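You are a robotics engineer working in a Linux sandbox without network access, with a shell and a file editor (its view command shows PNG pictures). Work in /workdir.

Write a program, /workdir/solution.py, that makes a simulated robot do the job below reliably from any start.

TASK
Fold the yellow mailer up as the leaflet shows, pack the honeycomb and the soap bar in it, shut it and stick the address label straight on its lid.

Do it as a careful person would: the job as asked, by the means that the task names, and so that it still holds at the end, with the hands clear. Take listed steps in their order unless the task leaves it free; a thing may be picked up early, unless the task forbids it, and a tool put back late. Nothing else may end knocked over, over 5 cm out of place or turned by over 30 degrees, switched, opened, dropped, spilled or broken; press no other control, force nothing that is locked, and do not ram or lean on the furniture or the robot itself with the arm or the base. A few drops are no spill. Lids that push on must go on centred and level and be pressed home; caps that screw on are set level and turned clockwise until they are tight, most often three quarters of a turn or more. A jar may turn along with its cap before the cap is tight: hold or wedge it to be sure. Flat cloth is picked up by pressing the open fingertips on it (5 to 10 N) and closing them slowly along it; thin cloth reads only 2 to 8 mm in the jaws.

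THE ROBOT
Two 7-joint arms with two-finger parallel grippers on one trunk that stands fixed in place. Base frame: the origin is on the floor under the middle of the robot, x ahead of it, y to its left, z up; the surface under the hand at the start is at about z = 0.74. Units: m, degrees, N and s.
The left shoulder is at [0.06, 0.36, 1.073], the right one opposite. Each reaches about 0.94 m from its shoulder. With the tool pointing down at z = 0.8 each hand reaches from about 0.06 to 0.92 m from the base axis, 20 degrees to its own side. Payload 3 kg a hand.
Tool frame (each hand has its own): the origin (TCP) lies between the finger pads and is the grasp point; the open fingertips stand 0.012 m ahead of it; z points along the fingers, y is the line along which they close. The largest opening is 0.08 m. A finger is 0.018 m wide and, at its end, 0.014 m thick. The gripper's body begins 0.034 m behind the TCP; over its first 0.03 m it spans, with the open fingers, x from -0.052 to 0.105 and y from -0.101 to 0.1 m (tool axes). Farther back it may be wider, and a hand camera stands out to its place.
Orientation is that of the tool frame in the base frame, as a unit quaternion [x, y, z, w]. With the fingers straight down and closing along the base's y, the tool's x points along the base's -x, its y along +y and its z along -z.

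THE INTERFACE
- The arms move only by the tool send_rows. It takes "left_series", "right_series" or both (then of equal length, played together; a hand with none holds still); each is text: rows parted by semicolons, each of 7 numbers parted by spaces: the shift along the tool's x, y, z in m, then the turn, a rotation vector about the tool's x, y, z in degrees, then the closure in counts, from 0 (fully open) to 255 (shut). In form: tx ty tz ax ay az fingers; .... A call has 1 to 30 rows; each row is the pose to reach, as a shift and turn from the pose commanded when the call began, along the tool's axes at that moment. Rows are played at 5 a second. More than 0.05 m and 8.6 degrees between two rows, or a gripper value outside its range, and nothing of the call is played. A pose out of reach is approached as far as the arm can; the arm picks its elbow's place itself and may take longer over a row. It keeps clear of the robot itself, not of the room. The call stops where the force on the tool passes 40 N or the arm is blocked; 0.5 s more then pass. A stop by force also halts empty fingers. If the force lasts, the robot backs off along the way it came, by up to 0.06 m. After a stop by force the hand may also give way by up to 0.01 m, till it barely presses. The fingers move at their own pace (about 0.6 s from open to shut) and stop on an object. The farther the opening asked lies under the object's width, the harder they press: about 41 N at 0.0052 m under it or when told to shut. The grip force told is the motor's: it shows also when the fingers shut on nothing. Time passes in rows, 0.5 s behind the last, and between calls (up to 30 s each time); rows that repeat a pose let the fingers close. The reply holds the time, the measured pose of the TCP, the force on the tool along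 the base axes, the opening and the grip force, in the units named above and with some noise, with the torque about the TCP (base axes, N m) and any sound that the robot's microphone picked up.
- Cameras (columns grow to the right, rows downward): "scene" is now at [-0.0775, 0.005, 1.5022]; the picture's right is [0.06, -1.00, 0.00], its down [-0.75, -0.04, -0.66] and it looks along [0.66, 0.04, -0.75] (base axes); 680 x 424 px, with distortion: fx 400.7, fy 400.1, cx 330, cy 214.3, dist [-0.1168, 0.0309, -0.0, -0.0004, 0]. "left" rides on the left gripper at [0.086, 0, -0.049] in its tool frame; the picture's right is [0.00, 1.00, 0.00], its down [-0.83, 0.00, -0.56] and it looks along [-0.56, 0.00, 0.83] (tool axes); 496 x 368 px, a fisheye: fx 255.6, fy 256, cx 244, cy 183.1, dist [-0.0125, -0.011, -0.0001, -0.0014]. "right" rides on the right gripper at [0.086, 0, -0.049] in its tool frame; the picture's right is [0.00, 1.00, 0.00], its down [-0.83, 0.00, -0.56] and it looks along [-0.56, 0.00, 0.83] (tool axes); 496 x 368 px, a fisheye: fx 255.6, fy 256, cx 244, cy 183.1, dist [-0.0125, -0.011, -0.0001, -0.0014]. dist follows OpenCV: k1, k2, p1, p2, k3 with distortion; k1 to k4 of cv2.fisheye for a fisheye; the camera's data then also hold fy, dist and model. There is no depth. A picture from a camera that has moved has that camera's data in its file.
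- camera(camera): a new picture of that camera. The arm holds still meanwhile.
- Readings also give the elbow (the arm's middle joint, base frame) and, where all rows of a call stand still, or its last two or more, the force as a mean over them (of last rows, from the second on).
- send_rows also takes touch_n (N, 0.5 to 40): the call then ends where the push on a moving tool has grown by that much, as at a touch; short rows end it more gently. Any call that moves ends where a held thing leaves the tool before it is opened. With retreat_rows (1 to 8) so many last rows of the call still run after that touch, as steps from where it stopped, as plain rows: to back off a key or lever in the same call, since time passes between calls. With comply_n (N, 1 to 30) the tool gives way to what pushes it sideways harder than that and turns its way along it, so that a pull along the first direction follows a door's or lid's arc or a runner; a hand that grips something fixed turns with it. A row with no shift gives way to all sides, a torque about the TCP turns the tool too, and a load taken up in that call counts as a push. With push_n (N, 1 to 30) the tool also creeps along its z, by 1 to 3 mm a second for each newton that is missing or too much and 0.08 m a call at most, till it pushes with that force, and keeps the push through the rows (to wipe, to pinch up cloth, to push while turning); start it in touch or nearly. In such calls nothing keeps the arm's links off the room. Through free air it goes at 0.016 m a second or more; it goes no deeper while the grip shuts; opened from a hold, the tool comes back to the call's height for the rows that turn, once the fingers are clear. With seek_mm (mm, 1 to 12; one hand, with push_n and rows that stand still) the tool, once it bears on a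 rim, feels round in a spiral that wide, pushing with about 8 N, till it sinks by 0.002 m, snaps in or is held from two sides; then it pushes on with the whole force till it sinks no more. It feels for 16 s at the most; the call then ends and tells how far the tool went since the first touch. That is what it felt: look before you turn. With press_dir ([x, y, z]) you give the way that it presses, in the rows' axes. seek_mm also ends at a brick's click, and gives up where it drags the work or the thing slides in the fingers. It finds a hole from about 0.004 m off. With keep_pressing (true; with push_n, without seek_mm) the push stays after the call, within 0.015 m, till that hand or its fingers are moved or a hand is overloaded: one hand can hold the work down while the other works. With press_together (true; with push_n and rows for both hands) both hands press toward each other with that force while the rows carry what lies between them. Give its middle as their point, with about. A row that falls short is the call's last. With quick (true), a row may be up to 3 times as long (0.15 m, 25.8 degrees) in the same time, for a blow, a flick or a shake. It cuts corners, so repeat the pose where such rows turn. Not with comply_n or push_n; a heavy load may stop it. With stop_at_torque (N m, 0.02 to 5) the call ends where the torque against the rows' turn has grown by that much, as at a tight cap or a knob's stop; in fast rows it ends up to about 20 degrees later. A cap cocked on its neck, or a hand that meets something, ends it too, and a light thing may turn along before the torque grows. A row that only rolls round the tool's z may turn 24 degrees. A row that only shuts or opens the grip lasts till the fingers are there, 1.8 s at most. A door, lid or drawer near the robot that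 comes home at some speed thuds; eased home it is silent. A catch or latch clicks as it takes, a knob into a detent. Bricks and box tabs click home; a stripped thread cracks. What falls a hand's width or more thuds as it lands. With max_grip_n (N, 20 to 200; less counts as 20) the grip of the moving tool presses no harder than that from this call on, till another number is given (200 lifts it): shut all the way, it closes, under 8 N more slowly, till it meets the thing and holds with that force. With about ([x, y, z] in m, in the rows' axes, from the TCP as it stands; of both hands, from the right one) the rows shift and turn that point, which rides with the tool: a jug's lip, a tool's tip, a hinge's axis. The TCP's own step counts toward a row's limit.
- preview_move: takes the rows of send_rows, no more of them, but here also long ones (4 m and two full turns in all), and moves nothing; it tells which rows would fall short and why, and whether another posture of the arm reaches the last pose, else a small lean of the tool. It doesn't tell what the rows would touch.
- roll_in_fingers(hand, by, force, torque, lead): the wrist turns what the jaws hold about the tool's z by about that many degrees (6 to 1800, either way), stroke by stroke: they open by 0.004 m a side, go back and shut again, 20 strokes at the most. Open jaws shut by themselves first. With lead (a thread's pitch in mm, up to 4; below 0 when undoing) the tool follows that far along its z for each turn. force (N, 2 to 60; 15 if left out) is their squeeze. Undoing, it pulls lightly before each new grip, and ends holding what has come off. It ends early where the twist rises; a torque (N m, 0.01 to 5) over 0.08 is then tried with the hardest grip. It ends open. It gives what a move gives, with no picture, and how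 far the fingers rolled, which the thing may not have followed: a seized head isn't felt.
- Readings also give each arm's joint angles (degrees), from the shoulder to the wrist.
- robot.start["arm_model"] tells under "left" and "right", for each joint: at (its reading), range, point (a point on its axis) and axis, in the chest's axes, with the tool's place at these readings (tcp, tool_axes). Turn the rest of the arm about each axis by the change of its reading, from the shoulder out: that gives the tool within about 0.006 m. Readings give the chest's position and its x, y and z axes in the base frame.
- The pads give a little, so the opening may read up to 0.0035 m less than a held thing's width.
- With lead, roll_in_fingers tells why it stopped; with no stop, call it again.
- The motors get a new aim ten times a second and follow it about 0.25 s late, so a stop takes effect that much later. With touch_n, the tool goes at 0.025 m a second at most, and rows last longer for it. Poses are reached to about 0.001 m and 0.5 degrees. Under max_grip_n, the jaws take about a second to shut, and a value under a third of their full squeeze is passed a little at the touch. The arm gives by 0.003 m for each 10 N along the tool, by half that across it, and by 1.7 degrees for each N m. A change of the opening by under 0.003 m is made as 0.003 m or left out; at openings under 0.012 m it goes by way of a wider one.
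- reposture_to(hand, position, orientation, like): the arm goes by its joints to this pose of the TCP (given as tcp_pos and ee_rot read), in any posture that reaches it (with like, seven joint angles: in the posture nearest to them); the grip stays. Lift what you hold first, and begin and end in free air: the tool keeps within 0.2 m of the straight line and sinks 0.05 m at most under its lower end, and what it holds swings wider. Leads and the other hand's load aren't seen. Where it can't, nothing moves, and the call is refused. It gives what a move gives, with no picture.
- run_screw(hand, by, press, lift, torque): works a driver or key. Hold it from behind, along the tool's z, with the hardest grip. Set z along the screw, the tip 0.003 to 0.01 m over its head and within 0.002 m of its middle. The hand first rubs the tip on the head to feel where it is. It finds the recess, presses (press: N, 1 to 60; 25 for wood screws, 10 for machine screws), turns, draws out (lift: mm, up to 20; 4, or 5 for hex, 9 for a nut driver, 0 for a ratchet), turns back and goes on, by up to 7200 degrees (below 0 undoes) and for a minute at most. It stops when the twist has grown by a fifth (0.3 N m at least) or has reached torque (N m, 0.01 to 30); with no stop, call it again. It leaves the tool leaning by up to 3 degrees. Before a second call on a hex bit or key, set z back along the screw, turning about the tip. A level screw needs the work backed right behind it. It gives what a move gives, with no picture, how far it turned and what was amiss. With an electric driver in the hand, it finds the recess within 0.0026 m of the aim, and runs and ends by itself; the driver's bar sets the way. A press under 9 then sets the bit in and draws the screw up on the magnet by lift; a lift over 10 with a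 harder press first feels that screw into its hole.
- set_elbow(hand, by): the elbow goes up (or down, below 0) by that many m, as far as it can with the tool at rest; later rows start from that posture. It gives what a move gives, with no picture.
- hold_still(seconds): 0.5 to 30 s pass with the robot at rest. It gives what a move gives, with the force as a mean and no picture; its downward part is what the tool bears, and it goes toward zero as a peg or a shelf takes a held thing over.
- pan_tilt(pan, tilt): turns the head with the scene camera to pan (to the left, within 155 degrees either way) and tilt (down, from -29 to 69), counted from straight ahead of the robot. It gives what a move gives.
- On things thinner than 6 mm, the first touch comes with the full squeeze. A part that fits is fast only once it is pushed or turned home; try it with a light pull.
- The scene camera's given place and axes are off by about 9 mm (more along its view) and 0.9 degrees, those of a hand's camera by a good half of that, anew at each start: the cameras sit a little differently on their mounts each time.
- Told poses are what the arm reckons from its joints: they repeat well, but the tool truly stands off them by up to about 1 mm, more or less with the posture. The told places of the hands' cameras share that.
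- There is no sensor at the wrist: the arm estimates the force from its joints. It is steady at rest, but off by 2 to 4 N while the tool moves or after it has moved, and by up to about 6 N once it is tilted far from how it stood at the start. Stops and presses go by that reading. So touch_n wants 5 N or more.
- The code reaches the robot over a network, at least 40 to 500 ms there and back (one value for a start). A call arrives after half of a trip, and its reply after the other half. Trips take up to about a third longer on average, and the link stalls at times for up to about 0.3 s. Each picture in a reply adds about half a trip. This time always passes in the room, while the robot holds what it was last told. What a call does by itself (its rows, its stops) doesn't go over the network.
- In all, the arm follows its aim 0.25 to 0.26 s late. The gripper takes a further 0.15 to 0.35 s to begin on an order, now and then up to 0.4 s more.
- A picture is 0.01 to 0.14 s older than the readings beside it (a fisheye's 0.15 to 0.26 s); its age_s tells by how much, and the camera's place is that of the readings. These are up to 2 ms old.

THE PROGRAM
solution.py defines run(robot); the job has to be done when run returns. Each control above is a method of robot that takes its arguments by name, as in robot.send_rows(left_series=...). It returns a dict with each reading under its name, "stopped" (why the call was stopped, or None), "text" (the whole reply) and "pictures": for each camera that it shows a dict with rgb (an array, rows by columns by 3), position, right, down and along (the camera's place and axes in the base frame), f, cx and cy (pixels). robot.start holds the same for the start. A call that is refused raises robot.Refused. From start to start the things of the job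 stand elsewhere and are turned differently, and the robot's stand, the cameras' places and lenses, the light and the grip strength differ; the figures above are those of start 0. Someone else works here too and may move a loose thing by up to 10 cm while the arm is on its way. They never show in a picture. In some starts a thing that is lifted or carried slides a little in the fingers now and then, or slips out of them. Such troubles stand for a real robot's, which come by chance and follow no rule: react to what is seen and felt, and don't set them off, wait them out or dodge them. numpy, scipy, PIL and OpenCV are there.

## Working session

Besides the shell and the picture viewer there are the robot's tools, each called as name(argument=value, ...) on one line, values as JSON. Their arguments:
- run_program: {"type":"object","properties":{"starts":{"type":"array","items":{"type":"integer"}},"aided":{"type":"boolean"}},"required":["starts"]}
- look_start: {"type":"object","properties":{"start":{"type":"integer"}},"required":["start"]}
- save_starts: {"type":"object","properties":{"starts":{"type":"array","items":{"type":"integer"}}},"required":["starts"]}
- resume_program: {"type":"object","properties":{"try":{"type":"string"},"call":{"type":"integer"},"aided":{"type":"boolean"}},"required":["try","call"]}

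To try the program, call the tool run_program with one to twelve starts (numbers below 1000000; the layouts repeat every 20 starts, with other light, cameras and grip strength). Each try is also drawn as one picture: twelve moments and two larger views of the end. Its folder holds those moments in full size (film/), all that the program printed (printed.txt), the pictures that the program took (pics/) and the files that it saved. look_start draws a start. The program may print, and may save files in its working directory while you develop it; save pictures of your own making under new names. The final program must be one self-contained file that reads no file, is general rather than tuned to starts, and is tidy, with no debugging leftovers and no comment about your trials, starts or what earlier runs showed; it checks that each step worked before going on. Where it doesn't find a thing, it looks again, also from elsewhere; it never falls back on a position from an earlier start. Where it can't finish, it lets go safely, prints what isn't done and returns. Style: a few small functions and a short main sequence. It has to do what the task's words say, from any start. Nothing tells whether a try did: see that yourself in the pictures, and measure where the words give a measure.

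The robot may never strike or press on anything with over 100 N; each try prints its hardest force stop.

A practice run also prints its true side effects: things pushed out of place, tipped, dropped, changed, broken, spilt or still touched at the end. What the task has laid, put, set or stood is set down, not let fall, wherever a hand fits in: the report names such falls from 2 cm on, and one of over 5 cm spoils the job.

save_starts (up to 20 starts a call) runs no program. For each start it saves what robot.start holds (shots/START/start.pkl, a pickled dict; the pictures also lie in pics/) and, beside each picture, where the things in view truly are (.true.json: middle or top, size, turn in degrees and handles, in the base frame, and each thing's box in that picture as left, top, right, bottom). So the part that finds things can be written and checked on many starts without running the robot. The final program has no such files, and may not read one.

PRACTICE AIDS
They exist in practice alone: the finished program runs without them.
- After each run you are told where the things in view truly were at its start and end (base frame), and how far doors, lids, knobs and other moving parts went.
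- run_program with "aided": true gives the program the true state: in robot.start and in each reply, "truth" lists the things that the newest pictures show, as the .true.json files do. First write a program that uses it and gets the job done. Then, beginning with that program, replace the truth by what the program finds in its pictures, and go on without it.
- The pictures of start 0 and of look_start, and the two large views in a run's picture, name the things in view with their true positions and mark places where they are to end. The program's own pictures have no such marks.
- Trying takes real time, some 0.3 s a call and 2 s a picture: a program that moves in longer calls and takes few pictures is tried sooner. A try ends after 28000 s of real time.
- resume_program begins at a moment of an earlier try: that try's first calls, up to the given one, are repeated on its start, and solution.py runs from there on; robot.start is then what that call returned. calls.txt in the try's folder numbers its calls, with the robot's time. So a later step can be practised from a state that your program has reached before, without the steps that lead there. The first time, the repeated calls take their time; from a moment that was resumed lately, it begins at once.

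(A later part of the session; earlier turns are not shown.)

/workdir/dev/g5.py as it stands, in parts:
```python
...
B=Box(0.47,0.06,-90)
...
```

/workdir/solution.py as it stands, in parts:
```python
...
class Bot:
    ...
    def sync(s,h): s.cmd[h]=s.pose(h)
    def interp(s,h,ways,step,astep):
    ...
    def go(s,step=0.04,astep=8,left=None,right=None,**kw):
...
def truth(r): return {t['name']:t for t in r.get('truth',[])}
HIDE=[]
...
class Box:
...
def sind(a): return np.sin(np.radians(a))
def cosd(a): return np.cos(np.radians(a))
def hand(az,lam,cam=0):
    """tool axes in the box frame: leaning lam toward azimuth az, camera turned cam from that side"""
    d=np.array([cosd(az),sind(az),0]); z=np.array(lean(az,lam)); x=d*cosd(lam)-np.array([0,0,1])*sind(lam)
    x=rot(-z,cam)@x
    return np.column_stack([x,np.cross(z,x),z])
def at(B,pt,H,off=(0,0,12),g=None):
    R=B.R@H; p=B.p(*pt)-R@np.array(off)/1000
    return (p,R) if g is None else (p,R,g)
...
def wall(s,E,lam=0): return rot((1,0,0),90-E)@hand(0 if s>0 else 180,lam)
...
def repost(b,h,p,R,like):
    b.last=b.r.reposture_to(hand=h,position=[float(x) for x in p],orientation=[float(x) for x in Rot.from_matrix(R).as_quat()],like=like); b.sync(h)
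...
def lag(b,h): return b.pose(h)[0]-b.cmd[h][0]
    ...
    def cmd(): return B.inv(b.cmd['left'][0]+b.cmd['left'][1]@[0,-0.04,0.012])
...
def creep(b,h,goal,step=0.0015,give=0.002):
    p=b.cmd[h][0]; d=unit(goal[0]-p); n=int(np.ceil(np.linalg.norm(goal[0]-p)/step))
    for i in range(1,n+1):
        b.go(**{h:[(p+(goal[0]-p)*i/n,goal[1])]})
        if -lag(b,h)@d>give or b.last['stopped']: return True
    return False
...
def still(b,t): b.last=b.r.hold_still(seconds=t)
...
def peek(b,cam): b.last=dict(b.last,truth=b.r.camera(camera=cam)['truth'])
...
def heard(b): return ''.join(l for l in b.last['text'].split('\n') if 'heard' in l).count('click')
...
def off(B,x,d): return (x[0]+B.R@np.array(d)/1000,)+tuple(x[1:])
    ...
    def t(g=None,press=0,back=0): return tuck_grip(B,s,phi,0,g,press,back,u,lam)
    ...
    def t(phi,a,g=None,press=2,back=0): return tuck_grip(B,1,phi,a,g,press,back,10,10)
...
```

run_program(starts=[0], aided=true)

```text
start 0: the program ran to its end; ended at 58 s after 52 calls; force stops 0; side effects: none; picture: runs/069_start0/film.png
truly, at the start (base frame, m): yellow mailer middle [0.515, 0.03, 0.741], turned -97.0 degrees; honeycomb middle [0.651, 0.3, 0.75], turned 115.0 degrees; yellow mailer inside top [0.519, 0.029, 0.743], turned -97.0 degrees; soap bar middle [0.652, 0.439, 0.749], turned 99.0 degrees; address label middle [0.5, -0.268, 0.815], turned -104.0 degrees; yellow mailer left inner wall middle [0.539, 0.218, 0.741], turned to 0.0 degrees (shut 90.0, open 0.0); yellow mailer left wall top middle [0.535, 0.184, 0.741], turned to 0.0 degrees (shut 90.0, open 0.0); yellow mailer left outer wall middle [0.53, 0.149, 0.741], turned to 0.0 degrees (shut 90.0, open 0.0); yellow mailer right front ear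 middle [0.409, -0.069, 0.741], turned to -0.0 degrees (shut 90.0, open 0.0); yellow mailer left front ear middle [0.438, 0.153, 0.741], turned to -0.0 degrees (shut 90.0, open 0.0); yellow mailer right outer wall middle [0.499, -0.089, 0.741], turned to 0.0 degrees (shut 90.0, open 0.0); yellow mailer front wall middle [0.423, 0.042, 0.741], turned to 0.0 degrees (shut 90.0, open 0.0); yellow mailer left back ear middle [0.62, 0.13, 0.741], turned to 0.0 degrees (shut 90.0, open 0.0); yellow mailer right wall top middle [0.494, -0.124, 0.741], turned to 0.0 degrees (shut 90.0, open 0.0); yellow mailer right inner wall middle [0.49, -0.158, 0.741], turned to 0.0 degrees (shut 90.0, open 0.0); yellow mailer right back ear middle [0.591, -0.093, 0.741], turned to 0.0 degrees (shut 90.0, open 0.0)
truly, at the end (base frame, m): yellow mailer middle [0.515, 0.03, 0.741], turned -97.0 degrees; honeycomb middle [0.651, 0.3, 0.75], turned 115.0 degrees; yellow mailer inside top [0.519, 0.029, 0.743], turned -97.0 degrees; soap bar middle [0.652, 0.439, 0.749], turned 99.0 degrees; address label middle [0.5, -0.269, 0.815], turned -103.0 degrees; label feeder middle [0.532, -0.276, 0.777], turned -103.0 degrees; yellow mailer right inner wall middle [0.49, -0.158, 0.741], turned to 0.0 degrees (shut 90.0, open 0.0); yellow mailer right wall top middle [0.494, -0.124, 0.741], turned to 0.0 degrees (shut 90.0, open 0.0); yellow mailer right outer wall middle [0.499, -0.089, 0.741], turned to 0.0 degrees (shut 90.0, open 0.0); yellow mailer right front ear middle [0.409, -0.069, 0.741], turned to -0.0 degrees (shut 90.0, open 0.0); yellow mailer right back ear middle [0.591, -0.093, 0.741], turned to 0.0 degrees (shut 90.0, open 0.0); yellow mailer left inner wall middle [0.539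, 0.218, 0.741], turned to 0.0 degrees (shut 90.0, open 0.0); yellow mailer left wall top middle [0.535, 0.184, 0.741], turned to 0.0 degrees (shut 90.0, open 0.0); yellow mailer front wall middle [0.423, 0.042, 0.741], turned to 0.0 degrees (shut 90.0, open 0.0); yellow mailer right lid wing middle [0.685, -0.094, 0.741], turned to 0.0 degrees (shut 90.0, open 0.0); yellow mailer left outer wall middle [0.53, 0.149, 0.741], turned to 0.0 degrees (shut 90.0, open 0.0)
truly, parts that move: yellow mailer left inner wall turns from 90 (shut) to 0 (open) degrees: 0 at the start, 0 to 0 on the way, 0 at the end; yellow mailer left wall top turns from 90 (shut) to 0 (open) degrees: 0 at the start, 0 to 0 on the way, 0 at the end; yellow mailer left outer wall turns from 90 (shut) to 0 (open) degrees: 0 at the start, 0 to 0 on the way, 0 at the end; yellow mailer right front ear turns from 90 (shut) to 0 (open) degrees: -0 at the start, -0 to -0 on the way, -0 at the end; yellow mailer left front ear turns from 90 (shut) to 0 (open) degrees: -0 at the start, -0 to -0 on the way, -0 at the end; yellow mailer right outer wall turns from 90 (shut) to 0 (open) degrees: 0 at the start, 0 to 0 on the way, 0 at the end; yellow mailer front wall turns from 90 (shut) to 0 (open) degrees: 0 at the start, 0 to 0 on the way, 0 at the end; yellow mailer left back ear turns from 90 (shut) to 0 (open) degrees: 0 at the start, 0 to 0 on the way, 0 at the end
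36 grip [ 0. -2.  3.] [ 7. -7. 10.] 0.0 [0.814, 0.839] 0 [0.532, -0.276, 0.777] 0  
36 90 [-0.  1.  2.] [3. 1. 4.] 0.0 [0.814, 0.849] 0 [0.532, -0.276, 0.777] 0  
36 90+4 [-0.  1. -2.] [ 1.  0. -6.] 0.0 [0.814, 0.849] 0 [0.532, -0.276, 0.777] 0  
36 90+8 [-0.  0. -1.] [ 2.  1. -4.] 0.0 [0.814, 0.85] 0 [0.532, -0.276, 0.777] 0  
36 90 [-0.  1.  4.] [ 3.  0. 10.] 0.0 [0.814, 0.849] 0 [0.532, -0.276, 0.777] 0  
36 45 [-0.  0.  1.] [-1.  3.  4.] 0.0 [0.814, 0.839] 0 [0.532, -0.276, 0.777] 0  
36 open [ 0.  0. -0.] [2. 1. 2.] 0.0401 [0.814, 0.816] 0 [0.532, -0.276, 0.777] 0  
-36 grip [0. 1. 0.] [3. 4. 3.] 0.0002 [0.814, 0.839] 0 [0.532, -0.276, 0.777] 0  
-36 90 [ 0. -0.  0.] [2. 0. 1.] 0.0002 [0.814, 0.849] 0 [0.532, -0.276, 0.777] 0  
-36 90+4 [ 0. -0. -0.] [ 2. -1. -1.] 0.0002 [0.814, 0.852] 4 [0.532, -0.276, 0.777] 0  
-36 90+8 [0. 0. 0.] [ 3. -1. -1.] 0.0002 [0.814, 0.856] 11 [0.532, -0.276, 0.777] 0  
-36 90 [0. 0. 1.] [ 3. -1.  3.] 0.0 [0.815, 0.849] 0 [0.532, -0.276, 0.777] 0  
-36 45 [-0. -0.  1.] [ 3. -1.  4.] 0.0 [0.815, 0.839] 0 [0.532, -0.276, 0.777] 0  
-36 open [ 1.  0. -0.] [ 2. -1.  1.] 0.0401 [0.815, 0.815] 0 [0.532, -0.276, 0.777] 0  
0 grip [0. 1. 0.] [2. 1. 2.] 0.0002 [0.815, 0.839] 0 [0.532, -0.276, 0.777] 0  
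0 90 [-0.  0.  1.] [2. 3. 5.] 0.0002 [0.815, 0.849] 0 [0.532, -0.276, 0.777] 0  
0 90+4 [-0.  0. -3.] [-0.  1. -6.] 0.0002 [0.815, 0.849] 0 [0.532, -0.276, 0.777] 0  
0 90+8 [ 0.  1. -5.] [  0.   3. -12.] 0.0002 [0.816, 0.851] 1 [0.533, -0.276, 0.778] 1  
0 90 [0. 1. 2.] [ 3. -0.  6.] 0.0002 [0.815, 0.849] 0 [0.532, -0.276, 0.777] 0  
0 45 [-0. -0.  1.] [ 4. -0.  3.] 0.0002 [0.815, 0.839] 0 [0.532, -0.276, 0.777] 0  
0 open [-0.  1. -0.] [3. 0. 1.] 0.0401 [0.815, 0.816] 0 [0.532, -0.276, 0.777] 0
```

```bash
cd /workdir; head -5 runs/069_start0/printed.txt
```

```text
36 grip [ 0. -2.  3.] [ 7. -7. 10.] 0.0 [0.814, 0.839] 0 [0.532, -0.276, 0.777] 0  
36 90 [-0.  1.  2.] [3. 1. 4.] 0.0 [0.814, 0.849] 0 [0.532, -0.276, 0.777] 0  
36 90+4 [-0.  1. -2.] [ 1.  0. -6.] 0.0 [0.814, 0.849] 0 [0.532, -0.276, 0.777] 0  
36 90+8 [-0.  0. -1.] [ 2.  1. -4.] 0.0 [0.814, 0.85] 0 [0.532, -0.276, 0.777] 0  
36 90 [-0.  1.  4.] [ 3.  0. 10.] 0.0 [0.814, 0.849] 0 [0.532, -0.276, 0.777] 0  
```

```bash
cd /workdir
cat > dev/e40.py <<'E'
HIDE+='F B lfe rfe lbe rbe Lo Lt Li Ro Ri Rt lw rw tuck lid'.split()
def run(robot):
    b=Bot(robot); b.last=b.r.hold_still(seconds=.5); b.sync('left'); b.sync('right'); b.keep=False
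    L=Box(0.489,-0.282,-93,0.815); B=Box(0.518,0.079,-89); T=Box(*B.p(14,2,0)[:2],B.yaw,0.8055)
    def g(L,o=0,up=0,dv=0,E=45,r=20): return at(L,(-35,dv-16.7-r*cosd(E),r*sind(E)+up),wall(-1,E,10),(0,0,12),int(255*(1-o/80)))
    def p(tag,cam='right'):
        peek(b,cam); T=truth(b.last); t=T.get('address label',{}); f=T.get('yellow mailer',{})
        print(tag,np.round(L.R.T@lag(b,'right')*1000),np.round(L.R.T@b.last['right_contact_force']),b.last['right_opening'],t.get('centre'),t.get('foot_top_z'),t.get('tilt'),t.get('yaw'),f.get('centre'),'STOP' if b.last['stopped'] else '','short' if 'short' in b.last['text'] else '',heard(b) or '')
    repost(b,'right',*g(L,0,130,-30)[:2],[-20,40,40,150,-90,90,-100])
    b.go(right=[g(L,26,-14,-33),g(L,26,-14,-20)]); b.go(step=0.006,right=[g(L,26,-14,-3),g(L,26)]); b.go(right=[g(L)]*5); p('corner')
    b.go(step=0.004,right=[g(L,E=e) for e in range(50,91,5)]+[g(L,0,8,0,90)]*2); p('free')
    if lag(b,'right')[2]<-0.003: return
    b.go(step=0.015,right=[g(L,0,40,10,80),g(L,0,110,30,50)]); p('hang')
    b.go(left=[at(B,(-200,160,140),hand(130,35,0))],right=[g(T,0,110,30)]); p('over','left')
    for a in (70,58,50,40,25,10,0):
        up,dv=66.7*sind(a),66.7*(1-cosd(a))
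        b.go(step=0.004,right=[g(T,0,up if a<60 else 70,dv if a<60 else 31)]*2); p('a%d'%a,'left')
        if b.last['stopped']: return
    still(b,2); b.go(right=[g(T,8)]*4); p('open8','left'); b.go(step=0.004,right=[g(T,8,20,-20)]); p('away','left'); b.go(right=[g(T,8,100,-60)]); p('end','scene')
    print(T.o)
E
cat dev/lib[0-4].py dev/e40.py > solution.py
```

```text
(no output)
```

resume_program(try="060_start0", call=295, aided=true)

```text
start 0: the program ran to its end; ended at 646 s after 37 calls; force stops 0; side effects: none; picture: runs/070_start0/film.png
truly, at the start (base frame, m): yellow mailer middle [0.515, 0.03, 0.741], turned -97.0 degrees; honeycomb middle [0.651, 0.3, 0.75], turned 115.0 degrees; yellow mailer inside top [0.519, 0.029, 0.743], turned -97.0 degrees; soap bar middle [0.652, 0.439, 0.749], turned 99.0 degrees; address label middle [0.5, -0.268, 0.815], turned -104.0 degrees; yellow mailer left inner wall middle [0.539, 0.218, 0.741], turned to 0.0 degrees (shut 90.0, open 0.0); yellow mailer left wall top middle [0.535, 0.184, 0.741], turned to 0.0 degrees (shut 90.0, open 0.0); yellow mailer left outer wall middle [0.53, 0.149, 0.741], turned to 0.0 degrees (shut 90.0, open 0.0); yellow mailer right front ear middle [0.409, -0.069, 0.741], turned to -0.0 degrees (shut 90.0, open 0.0); yellow mailer left front ear middle [0.438, 0.153, 0.741], turned to -0.0 degrees (shut 90.0, open 0.0); yellow mailer right outer wall middle [0.499, -0.089, 0.741], turned to 0.0 degrees (shut 90.0, open 0.0); yellow mailer front wall middle [0.423, 0.042, 0.741], turned to 0.0 degrees (shut 90.0, open 0.0); yellow mailer left back ear middle [0.62, 0.13, 0.741], turned to 0.0 degrees (shut 90.0, open 0.0); yellow mailer right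 wall top middle [0.494, -0.124, 0.741], turned to 0.0 degrees (shut 90.0, open 0.0); yellow mailer right inner wall middle [0.49, -0.158, 0.741], turned to 0.0 degrees (shut 90.0, open 0.0); yellow mailer right back ear middle [0.591, -0.093, 0.741], turned to 0.0 degrees (shut 90.0, open 0.0)
truly, at the end (base frame, m): yellow mailer middle [0.496, 0.081, 0.741], turned -85.0 degrees; address label middle [0.499, 0.064, 0.811], turned -88.0 degrees; yellow mailer lid middle [0.497, 0.081, 0.809], turned to 84.3 degrees (shut 90.0, open 0.0); yellow mailer tuck flap middle [0.437, 0.076, 0.786], turned to 94.7 degrees (shut 90.0, open 0.0); yellow mailer left wall top middle [0.489, 0.166, 0.804], turned to 91.5 degrees (shut 90.0, open 0.0); yellow mailer front wall middle [0.434, 0.076, 0.773], turned to 89.4 degrees (shut 90.0, open 0.0); yellow mailer left lid wing middle [0.488, 0.154, 0.786], turned to 98.5 degrees (shut 90.0, open 0.0); yellow mailer left front ear middle [0.455, 0.163, 0.772], turned to 89.5 degrees (shut 90.0, open 0.0); yellow mailer left inner wall middle [0.489, 0.162, 0.773], turned to 87.9 degrees (shut 90.0, open 0.0); yellow mailer right wall top middle [0.503, -0.004, 0.805], turned to 88.7 degrees (shut 90.0, open 0.0); yellow mailer left outer wall middle [0.489, 0.169, 0.773], turned to 89.6 degrees (shut 90.0, open 0.0); yellow mailer right outer wall middle [0.503, -0.008, 0.773], turned to 89.6 degrees (shut 90.0, open 0.0); yellow mailer back wall middle [0.557, 0.086, 0.773], turned to 90.9 degrees (shut 90.0, open 0.0); leaflet middle [0.981, 0.056, 0.873], turned -86.0 degrees; label feeder middle [0.521, -0.284, 0.777], turned -93.0 degrees
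truly, parts that move: yellow mailer left inner wall turns from 90 (shut) to 0 (open) degrees: 0 at the start, 0 to 87.9 on the way, 87.9 at the end; yellow mailer left wall top turns from 90 (shut) to 0 (open) degrees: 0 at the start, 0 to 91.5 on the way, 91.5 at the end; yellow mailer left outer wall turns from 90 (shut) to 0 (open) degrees: 0 at the start, 0 to 89.6 on the way, 89.6 at the end; yellow mailer right front ear turns from 90 (shut) to 0 (open) degrees: -0 at the start, -0 to -0 on the way, -0 at the end; yellow mailer left front ear turns from 90 (shut) to 0 (open) degrees: -0 at the start, -0 to 89.5 on the way, 89.5 at the end; yellow mailer right outer wall turns from 90 (shut) to 0 (open) degrees: 0 at the start, 0 to 89.6 on the way, 89.6 at the end; yellow mailer front wall turns from 90 (shut) to 0 (open) degrees: 0 at the start, 0 to 89.4 on the way, 89.4 at the end; yellow mailer left back ear turns from 90 (shut) to 0 (open) degrees: 0 at the start, 0 to 0 on the way, 0 at the end
corner [-0.  0. -0.] [1. 2. 1.] 0.0002 [0.488, -0.282, 0.827] [0.814, 0.839] 0 -93.0 None   
free [-1. -0.  0.] [ 3. -3.  0.] 0.0002 [0.488, -0.283, 0.835] [0.814, 0.855] 10 -93.0 None   
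hang [-0. -0.  1.] [ 1. -1.  0.] 0.0002 [0.505, -0.286, 0.909] [0.863, 0.954] 61 -101.0 None   
over [ 0. -0.  0.] [ 2.  0. -1.] 0.0 [0.538, 0.061, 0.9] [0.857, 0.942] 57 -98.0 None   
a70 [-1. -0.  0.] [0. 1. 1.] 0.0 [0.539, 0.062, 0.859] [0.816, 0.902] 57 -98.0 None   
a58 [-1. -1.  0.] [ 1. -0.  2.] 0.0 [0.54, 0.062, 0.847] [0.805, 0.888] 54 -98.0 None   
a50 [-1. -1.  0.] [1. 0. 1.] 0.0002 [0.535, 0.062, 0.843] [0.805, 0.88] 48 -97.0 None   
a40 [-1. -1.  0.] [-0.  1.  0.] 0.0002 [0.53, 0.062, 0.839] [0.805, 0.872] 39 -95.0 None   
a25 [-1. -1.  0.] [1. 2. 1.] 0.0002 [0.523, 0.062, 0.831] [0.805, 0.857] 26 -94.0 None   
a10 [-1. -0.  0.] [ 1. -0.  0.] 0.0002 [0.52, 0.062, 0.823] [0.806, 0.84] 12 -93.0 None   
a0 [-1. -0.  0.] [ 2. -0.  2.] 0.0002 [0.52, 0.062, 0.815] [0.802, 0.829] 3 -92.0 None   
open8 [-1. -1. -0.] [ 2. -1.  0.] 0.0084 [0.519, 0.063, 0.813] [0.802, 0.825] 2 -92.0 None   
away [-0. -0.  1.] [ 1. -1.  1.] 0.0084 [0.5, 0.064, 0.824] [0.807, 0.841] 5 -88.0 None   
end [0. 0. 0.] [ 1.  1. -2.] 0.0084 [0.499, 0.064, 0.811] [0.807, 0.816] 5 -88.0 None   
[0.5202 0.065  0.8055]
```

```bash
cd /workdir; head -3 runs/070_start0/printed.txt; python3 - <<'E'
import cv2,glob,numpy as np
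F=sorted(glob.glob('runs/070_start0/pics/*left.png'))[1:]
I=[cv2.resize(cv2.imread(f)[40:260,130:400],None,fx=1.8,fy=1.8,interpolation=cv2.INTER_CUBIC)[::-1,::-1] for f in F][:9]
while len(I)<9: I.append(I[-1])
cv2.imwrite('/tmp/m.png',np.vstack([np.hstack(I[i:i+3]) for i in (0,3,6)]))
E
```

```text
corner [-0.  0. -0.] [1. 2. 1.] 0.0002 [0.488, -0.282, 0.827] [0.814, 0.839] 0 -93.0 None   
free [-1. -0.  0.] [ 3. -3.  0.] 0.0002 [0.488, -0.283, 0.835] [0.814, 0.855] 10 -93.0 None   
hang [-0. -0.  1.] [ 1. -1.  0.] 0.0002 [0.505, -0.286, 0.909] [0.863, 0.954] 61 -101.0 None   
```

View /tmp/m.png

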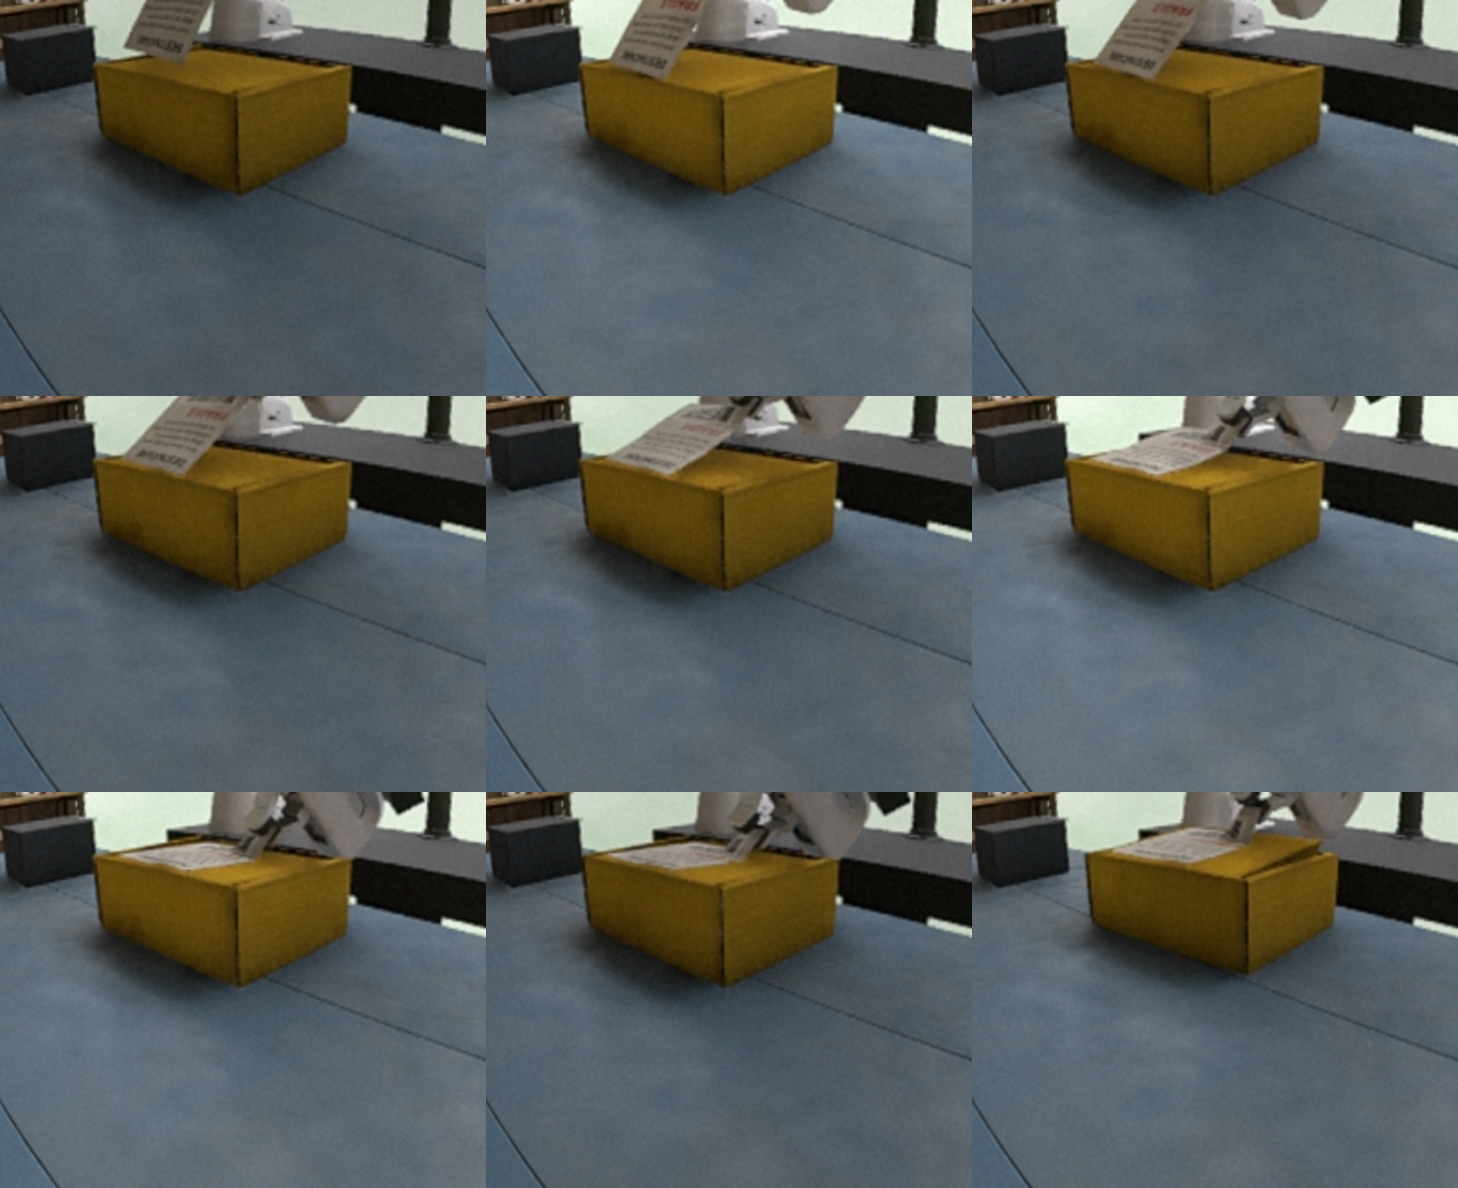

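```bash
cd /workdir
cat > dev/e40.py <<'E'
HIDE+='F B lfe rfe lbe rbe Lo Lt Li Ro Ri Rt lw rw tuck lid'.split()
def run(robot):
    b=Bot(robot); b.last=b.r.hold_still(seconds=.5); b.sync('left'); b.sync('right'); b.keep=False
    L=Box(0.489,-0.282,-93,0.815); B=Box(0.518,0.079,-89); T=Box(*B.p(14,2,0)[:2],B.yaw,0.805)
    def g(L,o=0,up=0,dv=0,E=45,r=20): return at(L,(-35,dv-16.7-r*cosd(E),r*sind(E)+up),wall(-1,E,10),(0,0,12),int(255*(1-o/80)))
    def p(tag,cam='right',h='right'):
        peek(b,cam); T=truth(b.last); t=T.get('address label',{}); f=T.get('yellow mailer',{})
        print(tag,np.round(L.R.T@lag(b,h)*1000),np.round(L.R.T@b.last[h+'_contact_force']),t.get('centre'),t.get('foot_top_z'),t.get('tilt'),t.get('yaw'),f.get('centre'),f.get('yaw'),T.get('yellow mailer lid',{}).get('now'),'STOP' if b.last['stopped'] else '','short' if 'short' in b.last['text'] else '',heard(b) or '')
    repost(b,'right',*g(L,0,130,-30)[:2],[-20,40,40,150,-90,90,-100])
    b.go(right=[g(L,26,-14,-33),g(L,26,-14,-20)]); b.go(step=0.006,right=[g(L,26,-14,-3),g(L,26)]); b.go(right=[g(L)]*5)
    b.go(step=0.004,right=[g(L,E=e) for e in range(50,91,5)]+[g(L,0,8,0,90)]*2)
    if lag(b,'right')[2]<-0.003: return
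    b.go(step=0.015,right=[g(L,0,40,10,80),g(L,0,110,30,80)])
    arc=lambda a,E:g(T,0,66.7*sind(a),66.7*(1-cosd(a)),E)
    b.go(right=[g(T,0,110,56,80),g(T,0,75,56,80)]); p('over','scene')
    b.go(step=0.004,right=[arc(81,80)]*2); p('touch','scene')
    b.go(step=0.006,right=[arc(a,np.interp(a,[0,80],[45,80])) for a in range(75,-1,-5)]); p('down','scene')
    f=lambda w:at(T,(-5,33,w),hand(120,35),g=255)
    b.go(left=[off(T,f(80),(-150,50,0)),f(60),f(12)]); creep(b,'left',f(-10),0.002,0.0035); p('hold','scene','left')
    b.go(right=[g(T,12)]*4); b.go(step=0.003,right=[g(T,12,r=45)]); p('away','scene'); b.go(right=[g(T,12,100,-60),at(B,(250,-60,200),hand(0,10))]); p('off','scene')
    for u,v in ((0,0),(-35,0),(-35,-35),(0,-35),(35,-35),(35,0),(35,35),(-35,35)):
        f=lambda w:at(T,(u,v,w),hand(180,0),g=255)
        b.go(left=[off(T,b.cmd['left'],(0,0,20)),f(20),f(5)]); b.go(step=0.002,left=[f(-3)]*2); p('p%d %d'%(u,v),'left','left')
    b.go(left=[f(100)]); still(b,3); p('end','scene'); print(T.o)
E
cat dev/lib[0-4].py dev/e40.py > solution.py
```

```text
(no output)
```

resume_program(try="060_start0", call=295, aided=true)

```text
start 0: the program ran to its end; ended at 688 s after 64 calls; force stops 0; side effects: none; picture: runs/071_start0/film.png
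truly, at the start (base frame, m): yellow mailer middle [0.515, 0.03, 0.741], turned -97.0 degrees; honeycomb middle [0.651, 0.3, 0.75], turned 115.0 degrees; yellow mailer inside top [0.519, 0.029, 0.743], turned -97.0 degrees; soap bar middle [0.652, 0.439, 0.749], turned 99.0 degrees; address label middle [0.5, -0.268, 0.815], turned -104.0 degrees; yellow mailer left inner wall middle [0.539, 0.218, 0.741], turned to 0.0 degrees (shut 90.0, open 0.0); yellow mailer left wall top middle [0.535, 0.184, 0.741], turned to 0.0 degrees (shut 90.0, open 0.0); yellow mailer left outer wall middle [0.53, 0.149, 0.741], turned to 0.0 degrees (shut 90.0, open 0.0); yellow mailer right front ear middle [0.409, -0.069, 0.741], turned to -0.0 degrees (shut 90.0, open 0.0); yellow mailer left front ear middle [0.438, 0.153, 0.741], turned to -0.0 degrees (shut 90.0, open 0.0); yellow mailer right outer wall middle [0.499, -0.089, 0.741], turned to 0.0 degrees (shut 90.0, open 0.0); yellow mailer front wall middle [0.423, 0.042, 0.741], turned to 0.0 degrees (shut 90.0, open 0.0); yellow mailer left back ear middle [0.62, 0.13, 0.741], turned to 0.0 degrees (shut 90.0, open 0.0); yellow mailer right wall top middle [0.494, -0.124, 0.741], turned to 0.0 degrees (shut 90.0, open 0.0); yellow mailer right inner wall middle [0.49, -0.158, 0.741], turned to 0.0 degrees (shut 90.0, open 0.0); yellow mailer right back ear middle [0.591, -0.093, 0.741], turned to 0.0 degrees (shut 90.0, open 0.0)
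truly, at the end (base frame, m): address label middle [0.523, 0.065, 0.804], turned -90.0 degrees; yellow mailer lid middle [0.518, 0.08, 0.802], turned to 91.5 degrees (shut 90.0, open 0.0); yellow mailer left wall top middle [0.517, 0.165, 0.804], turned to 91.5 degrees (shut 90.0, open 0.0); yellow mailer back wall middle [0.578, 0.081, 0.773], turned to 90.7 degrees (shut 90.0, open 0.0); yellow mailer left lid wing middle [0.518, 0.154, 0.779], turned to 98.5 degrees (shut 90.0, open 0.0); yellow mailer right wall top middle [0.518, -0.005, 0.805], turned to 88.7 degrees (shut 90.0, open 0.0); yellow mailer left inner wall middle [0.517, 0.162, 0.773], turned to 87.9 degrees (shut 90.0, open 0.0); yellow mailer left outer wall middle [0.517, 0.169, 0.773], turned to 89.6 degrees (shut 90.0, open 0.0); yellow mailer front wall middle [0.456, 0.08, 0.773], turned to 89.4 degrees (shut 90.0, open 0.0); yellow mailer right inner wall middle [0.518, -0.001, 0.774], turned to 90.6 degrees (shut 90.0, open 0.0); yellow mailer right outer wall middle [0.518, -0.008, 0.773], turned to 89.6 degrees (shut 90.0, open 0.0); label feeder middle [0.522, -0.284, 0.777], turned -93.0 degrees; leaflet middle [0.981, 0.056, 0.873], turned -86.0 degrees
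truly, parts that move: yellow mailer left inner wall turns from 90 (shut) to 0 (open) degrees: 0 at the start, 0 to 87.9 on the way, 87.9 at the end; yellow mailer left wall top turns from 90 (shut) to 0 (open) degrees: 0 at the start, 0 to 91.5 on the way, 91.5 at the end; yellow mailer left outer wall turns from 90 (shut) to 0 (open) degrees: 0 at the start, 0 to 89.6 on the way, 89.6 at the end; yellow mailer right front ear turns from 90 (shut) to 0 (open) degrees: -0 at the start, -0 to -0 on the way, -0 at the end; yellow mailer left front ear turns from 90 (shut) to 0 (open) degrees: -0 at the start, -0 to 89.5 on the way, 89.5 at the end; yellow mailer right outer wall turns from 90 (shut) to 0 (open) degrees: 0 at the start, 0 to 89.6 on the way, 89.6 at the end; yellow mailer front wall turns from 90 (shut) to 0 (open) degrees: 0 at the start, 0 to 89.4 on the way, 89.4 at the end; yellow mailer left back ear turns from 90 (shut) to 0 (open) degrees: 0 at the start, 0 to 0 on the way, 0 at the end
over [0. 1. 0.] [2. 1. 2.] [0.562, 0.065, 0.861] [0.811, 0.911] 82 -91.0 None None 91.1   
touch [1. 1. 0.] [2. 0. 2.] [0.565, 0.065, 0.854] [0.806, 0.902] 64 -94.0 None None 91.1   
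down [1. 1. 1.] [ 1. -0.  1.] [0.523, 0.064, 0.815] [0.802, 0.827] 2 -90.0 None None 91.2   
hold [1. 1. 5.] [-1. -6. 18.] [0.523, 0.065, 0.815] [0.802, 0.827] 2 -90.0 None None 91.5   
away [0. 1. 0.] [ 1.  0. -0.] [0.523, 0.065, 0.804] [0.802, 0.807] 2 -90.0 None None 91.5   
off [0. 0. 0.] [ 2. -3.  1.] [0.523, 0.065, 0.804] [0.802, 0.807] 2 -90.0 None None 91.5   
p0 0 [ 0. -0.  3.] [-2. -3.  8.] [0.523, 0.065, 0.804] [0.802, 0.807] 2 -90.0 [0.517, 0.08, 0.741] -90.0 91.5   
p-35 0 [-0. -0.  3.] [-1. -0. 10.] [0.523, 0.065, 0.804] [0.802, 0.807] 2 -90.0 None None 91.5   
p-35 -35 [-0. -0.  1.] [-2. -3.  6.] [0.523, 0.065, 0.804] [0.802, 0.807] 2 -90.0 None None 91.5   
p0 -35 [ 0. -0.  1.] [-1. -1.  6.] [0.523, 0.065, 0.804] [0.802, 0.807] 2 -90.0 [0.517, 0.08, 0.741] -90.0 91.5   
p35 -35 [0. 0. 1.] [-2. -2.  9.] [0.523, 0.065, 0.804] [0.802, 0.807] 2 -90.0 None None 91.5   
p35 0 [ 0. -0.  3.] [-2. -4. 10.] [0.523, 0.065, 0.804] [0.802, 0.807] 2 -90.0 None None 91.5   
p35 35 [ 0. -0.  4.] [-4. -3. 13.] [0.523, 0.065, 0.804] [0.802, 0.807] 2 -90.0 None None 91.5   
p-35 35 [1. 0. 4.] [-5. -6. 15.] [0.523, 0.065, 0.804] [0.802, 0.806] 2 -90.0 None None 91.5   
end [0. 1. 0.] [ 4. -1.  1.] [0.523, 0.065, 0.804] [0.802, 0.806] 2 -90.0 None None 91.5   
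[0.5202 0.065  0.805 ]
```

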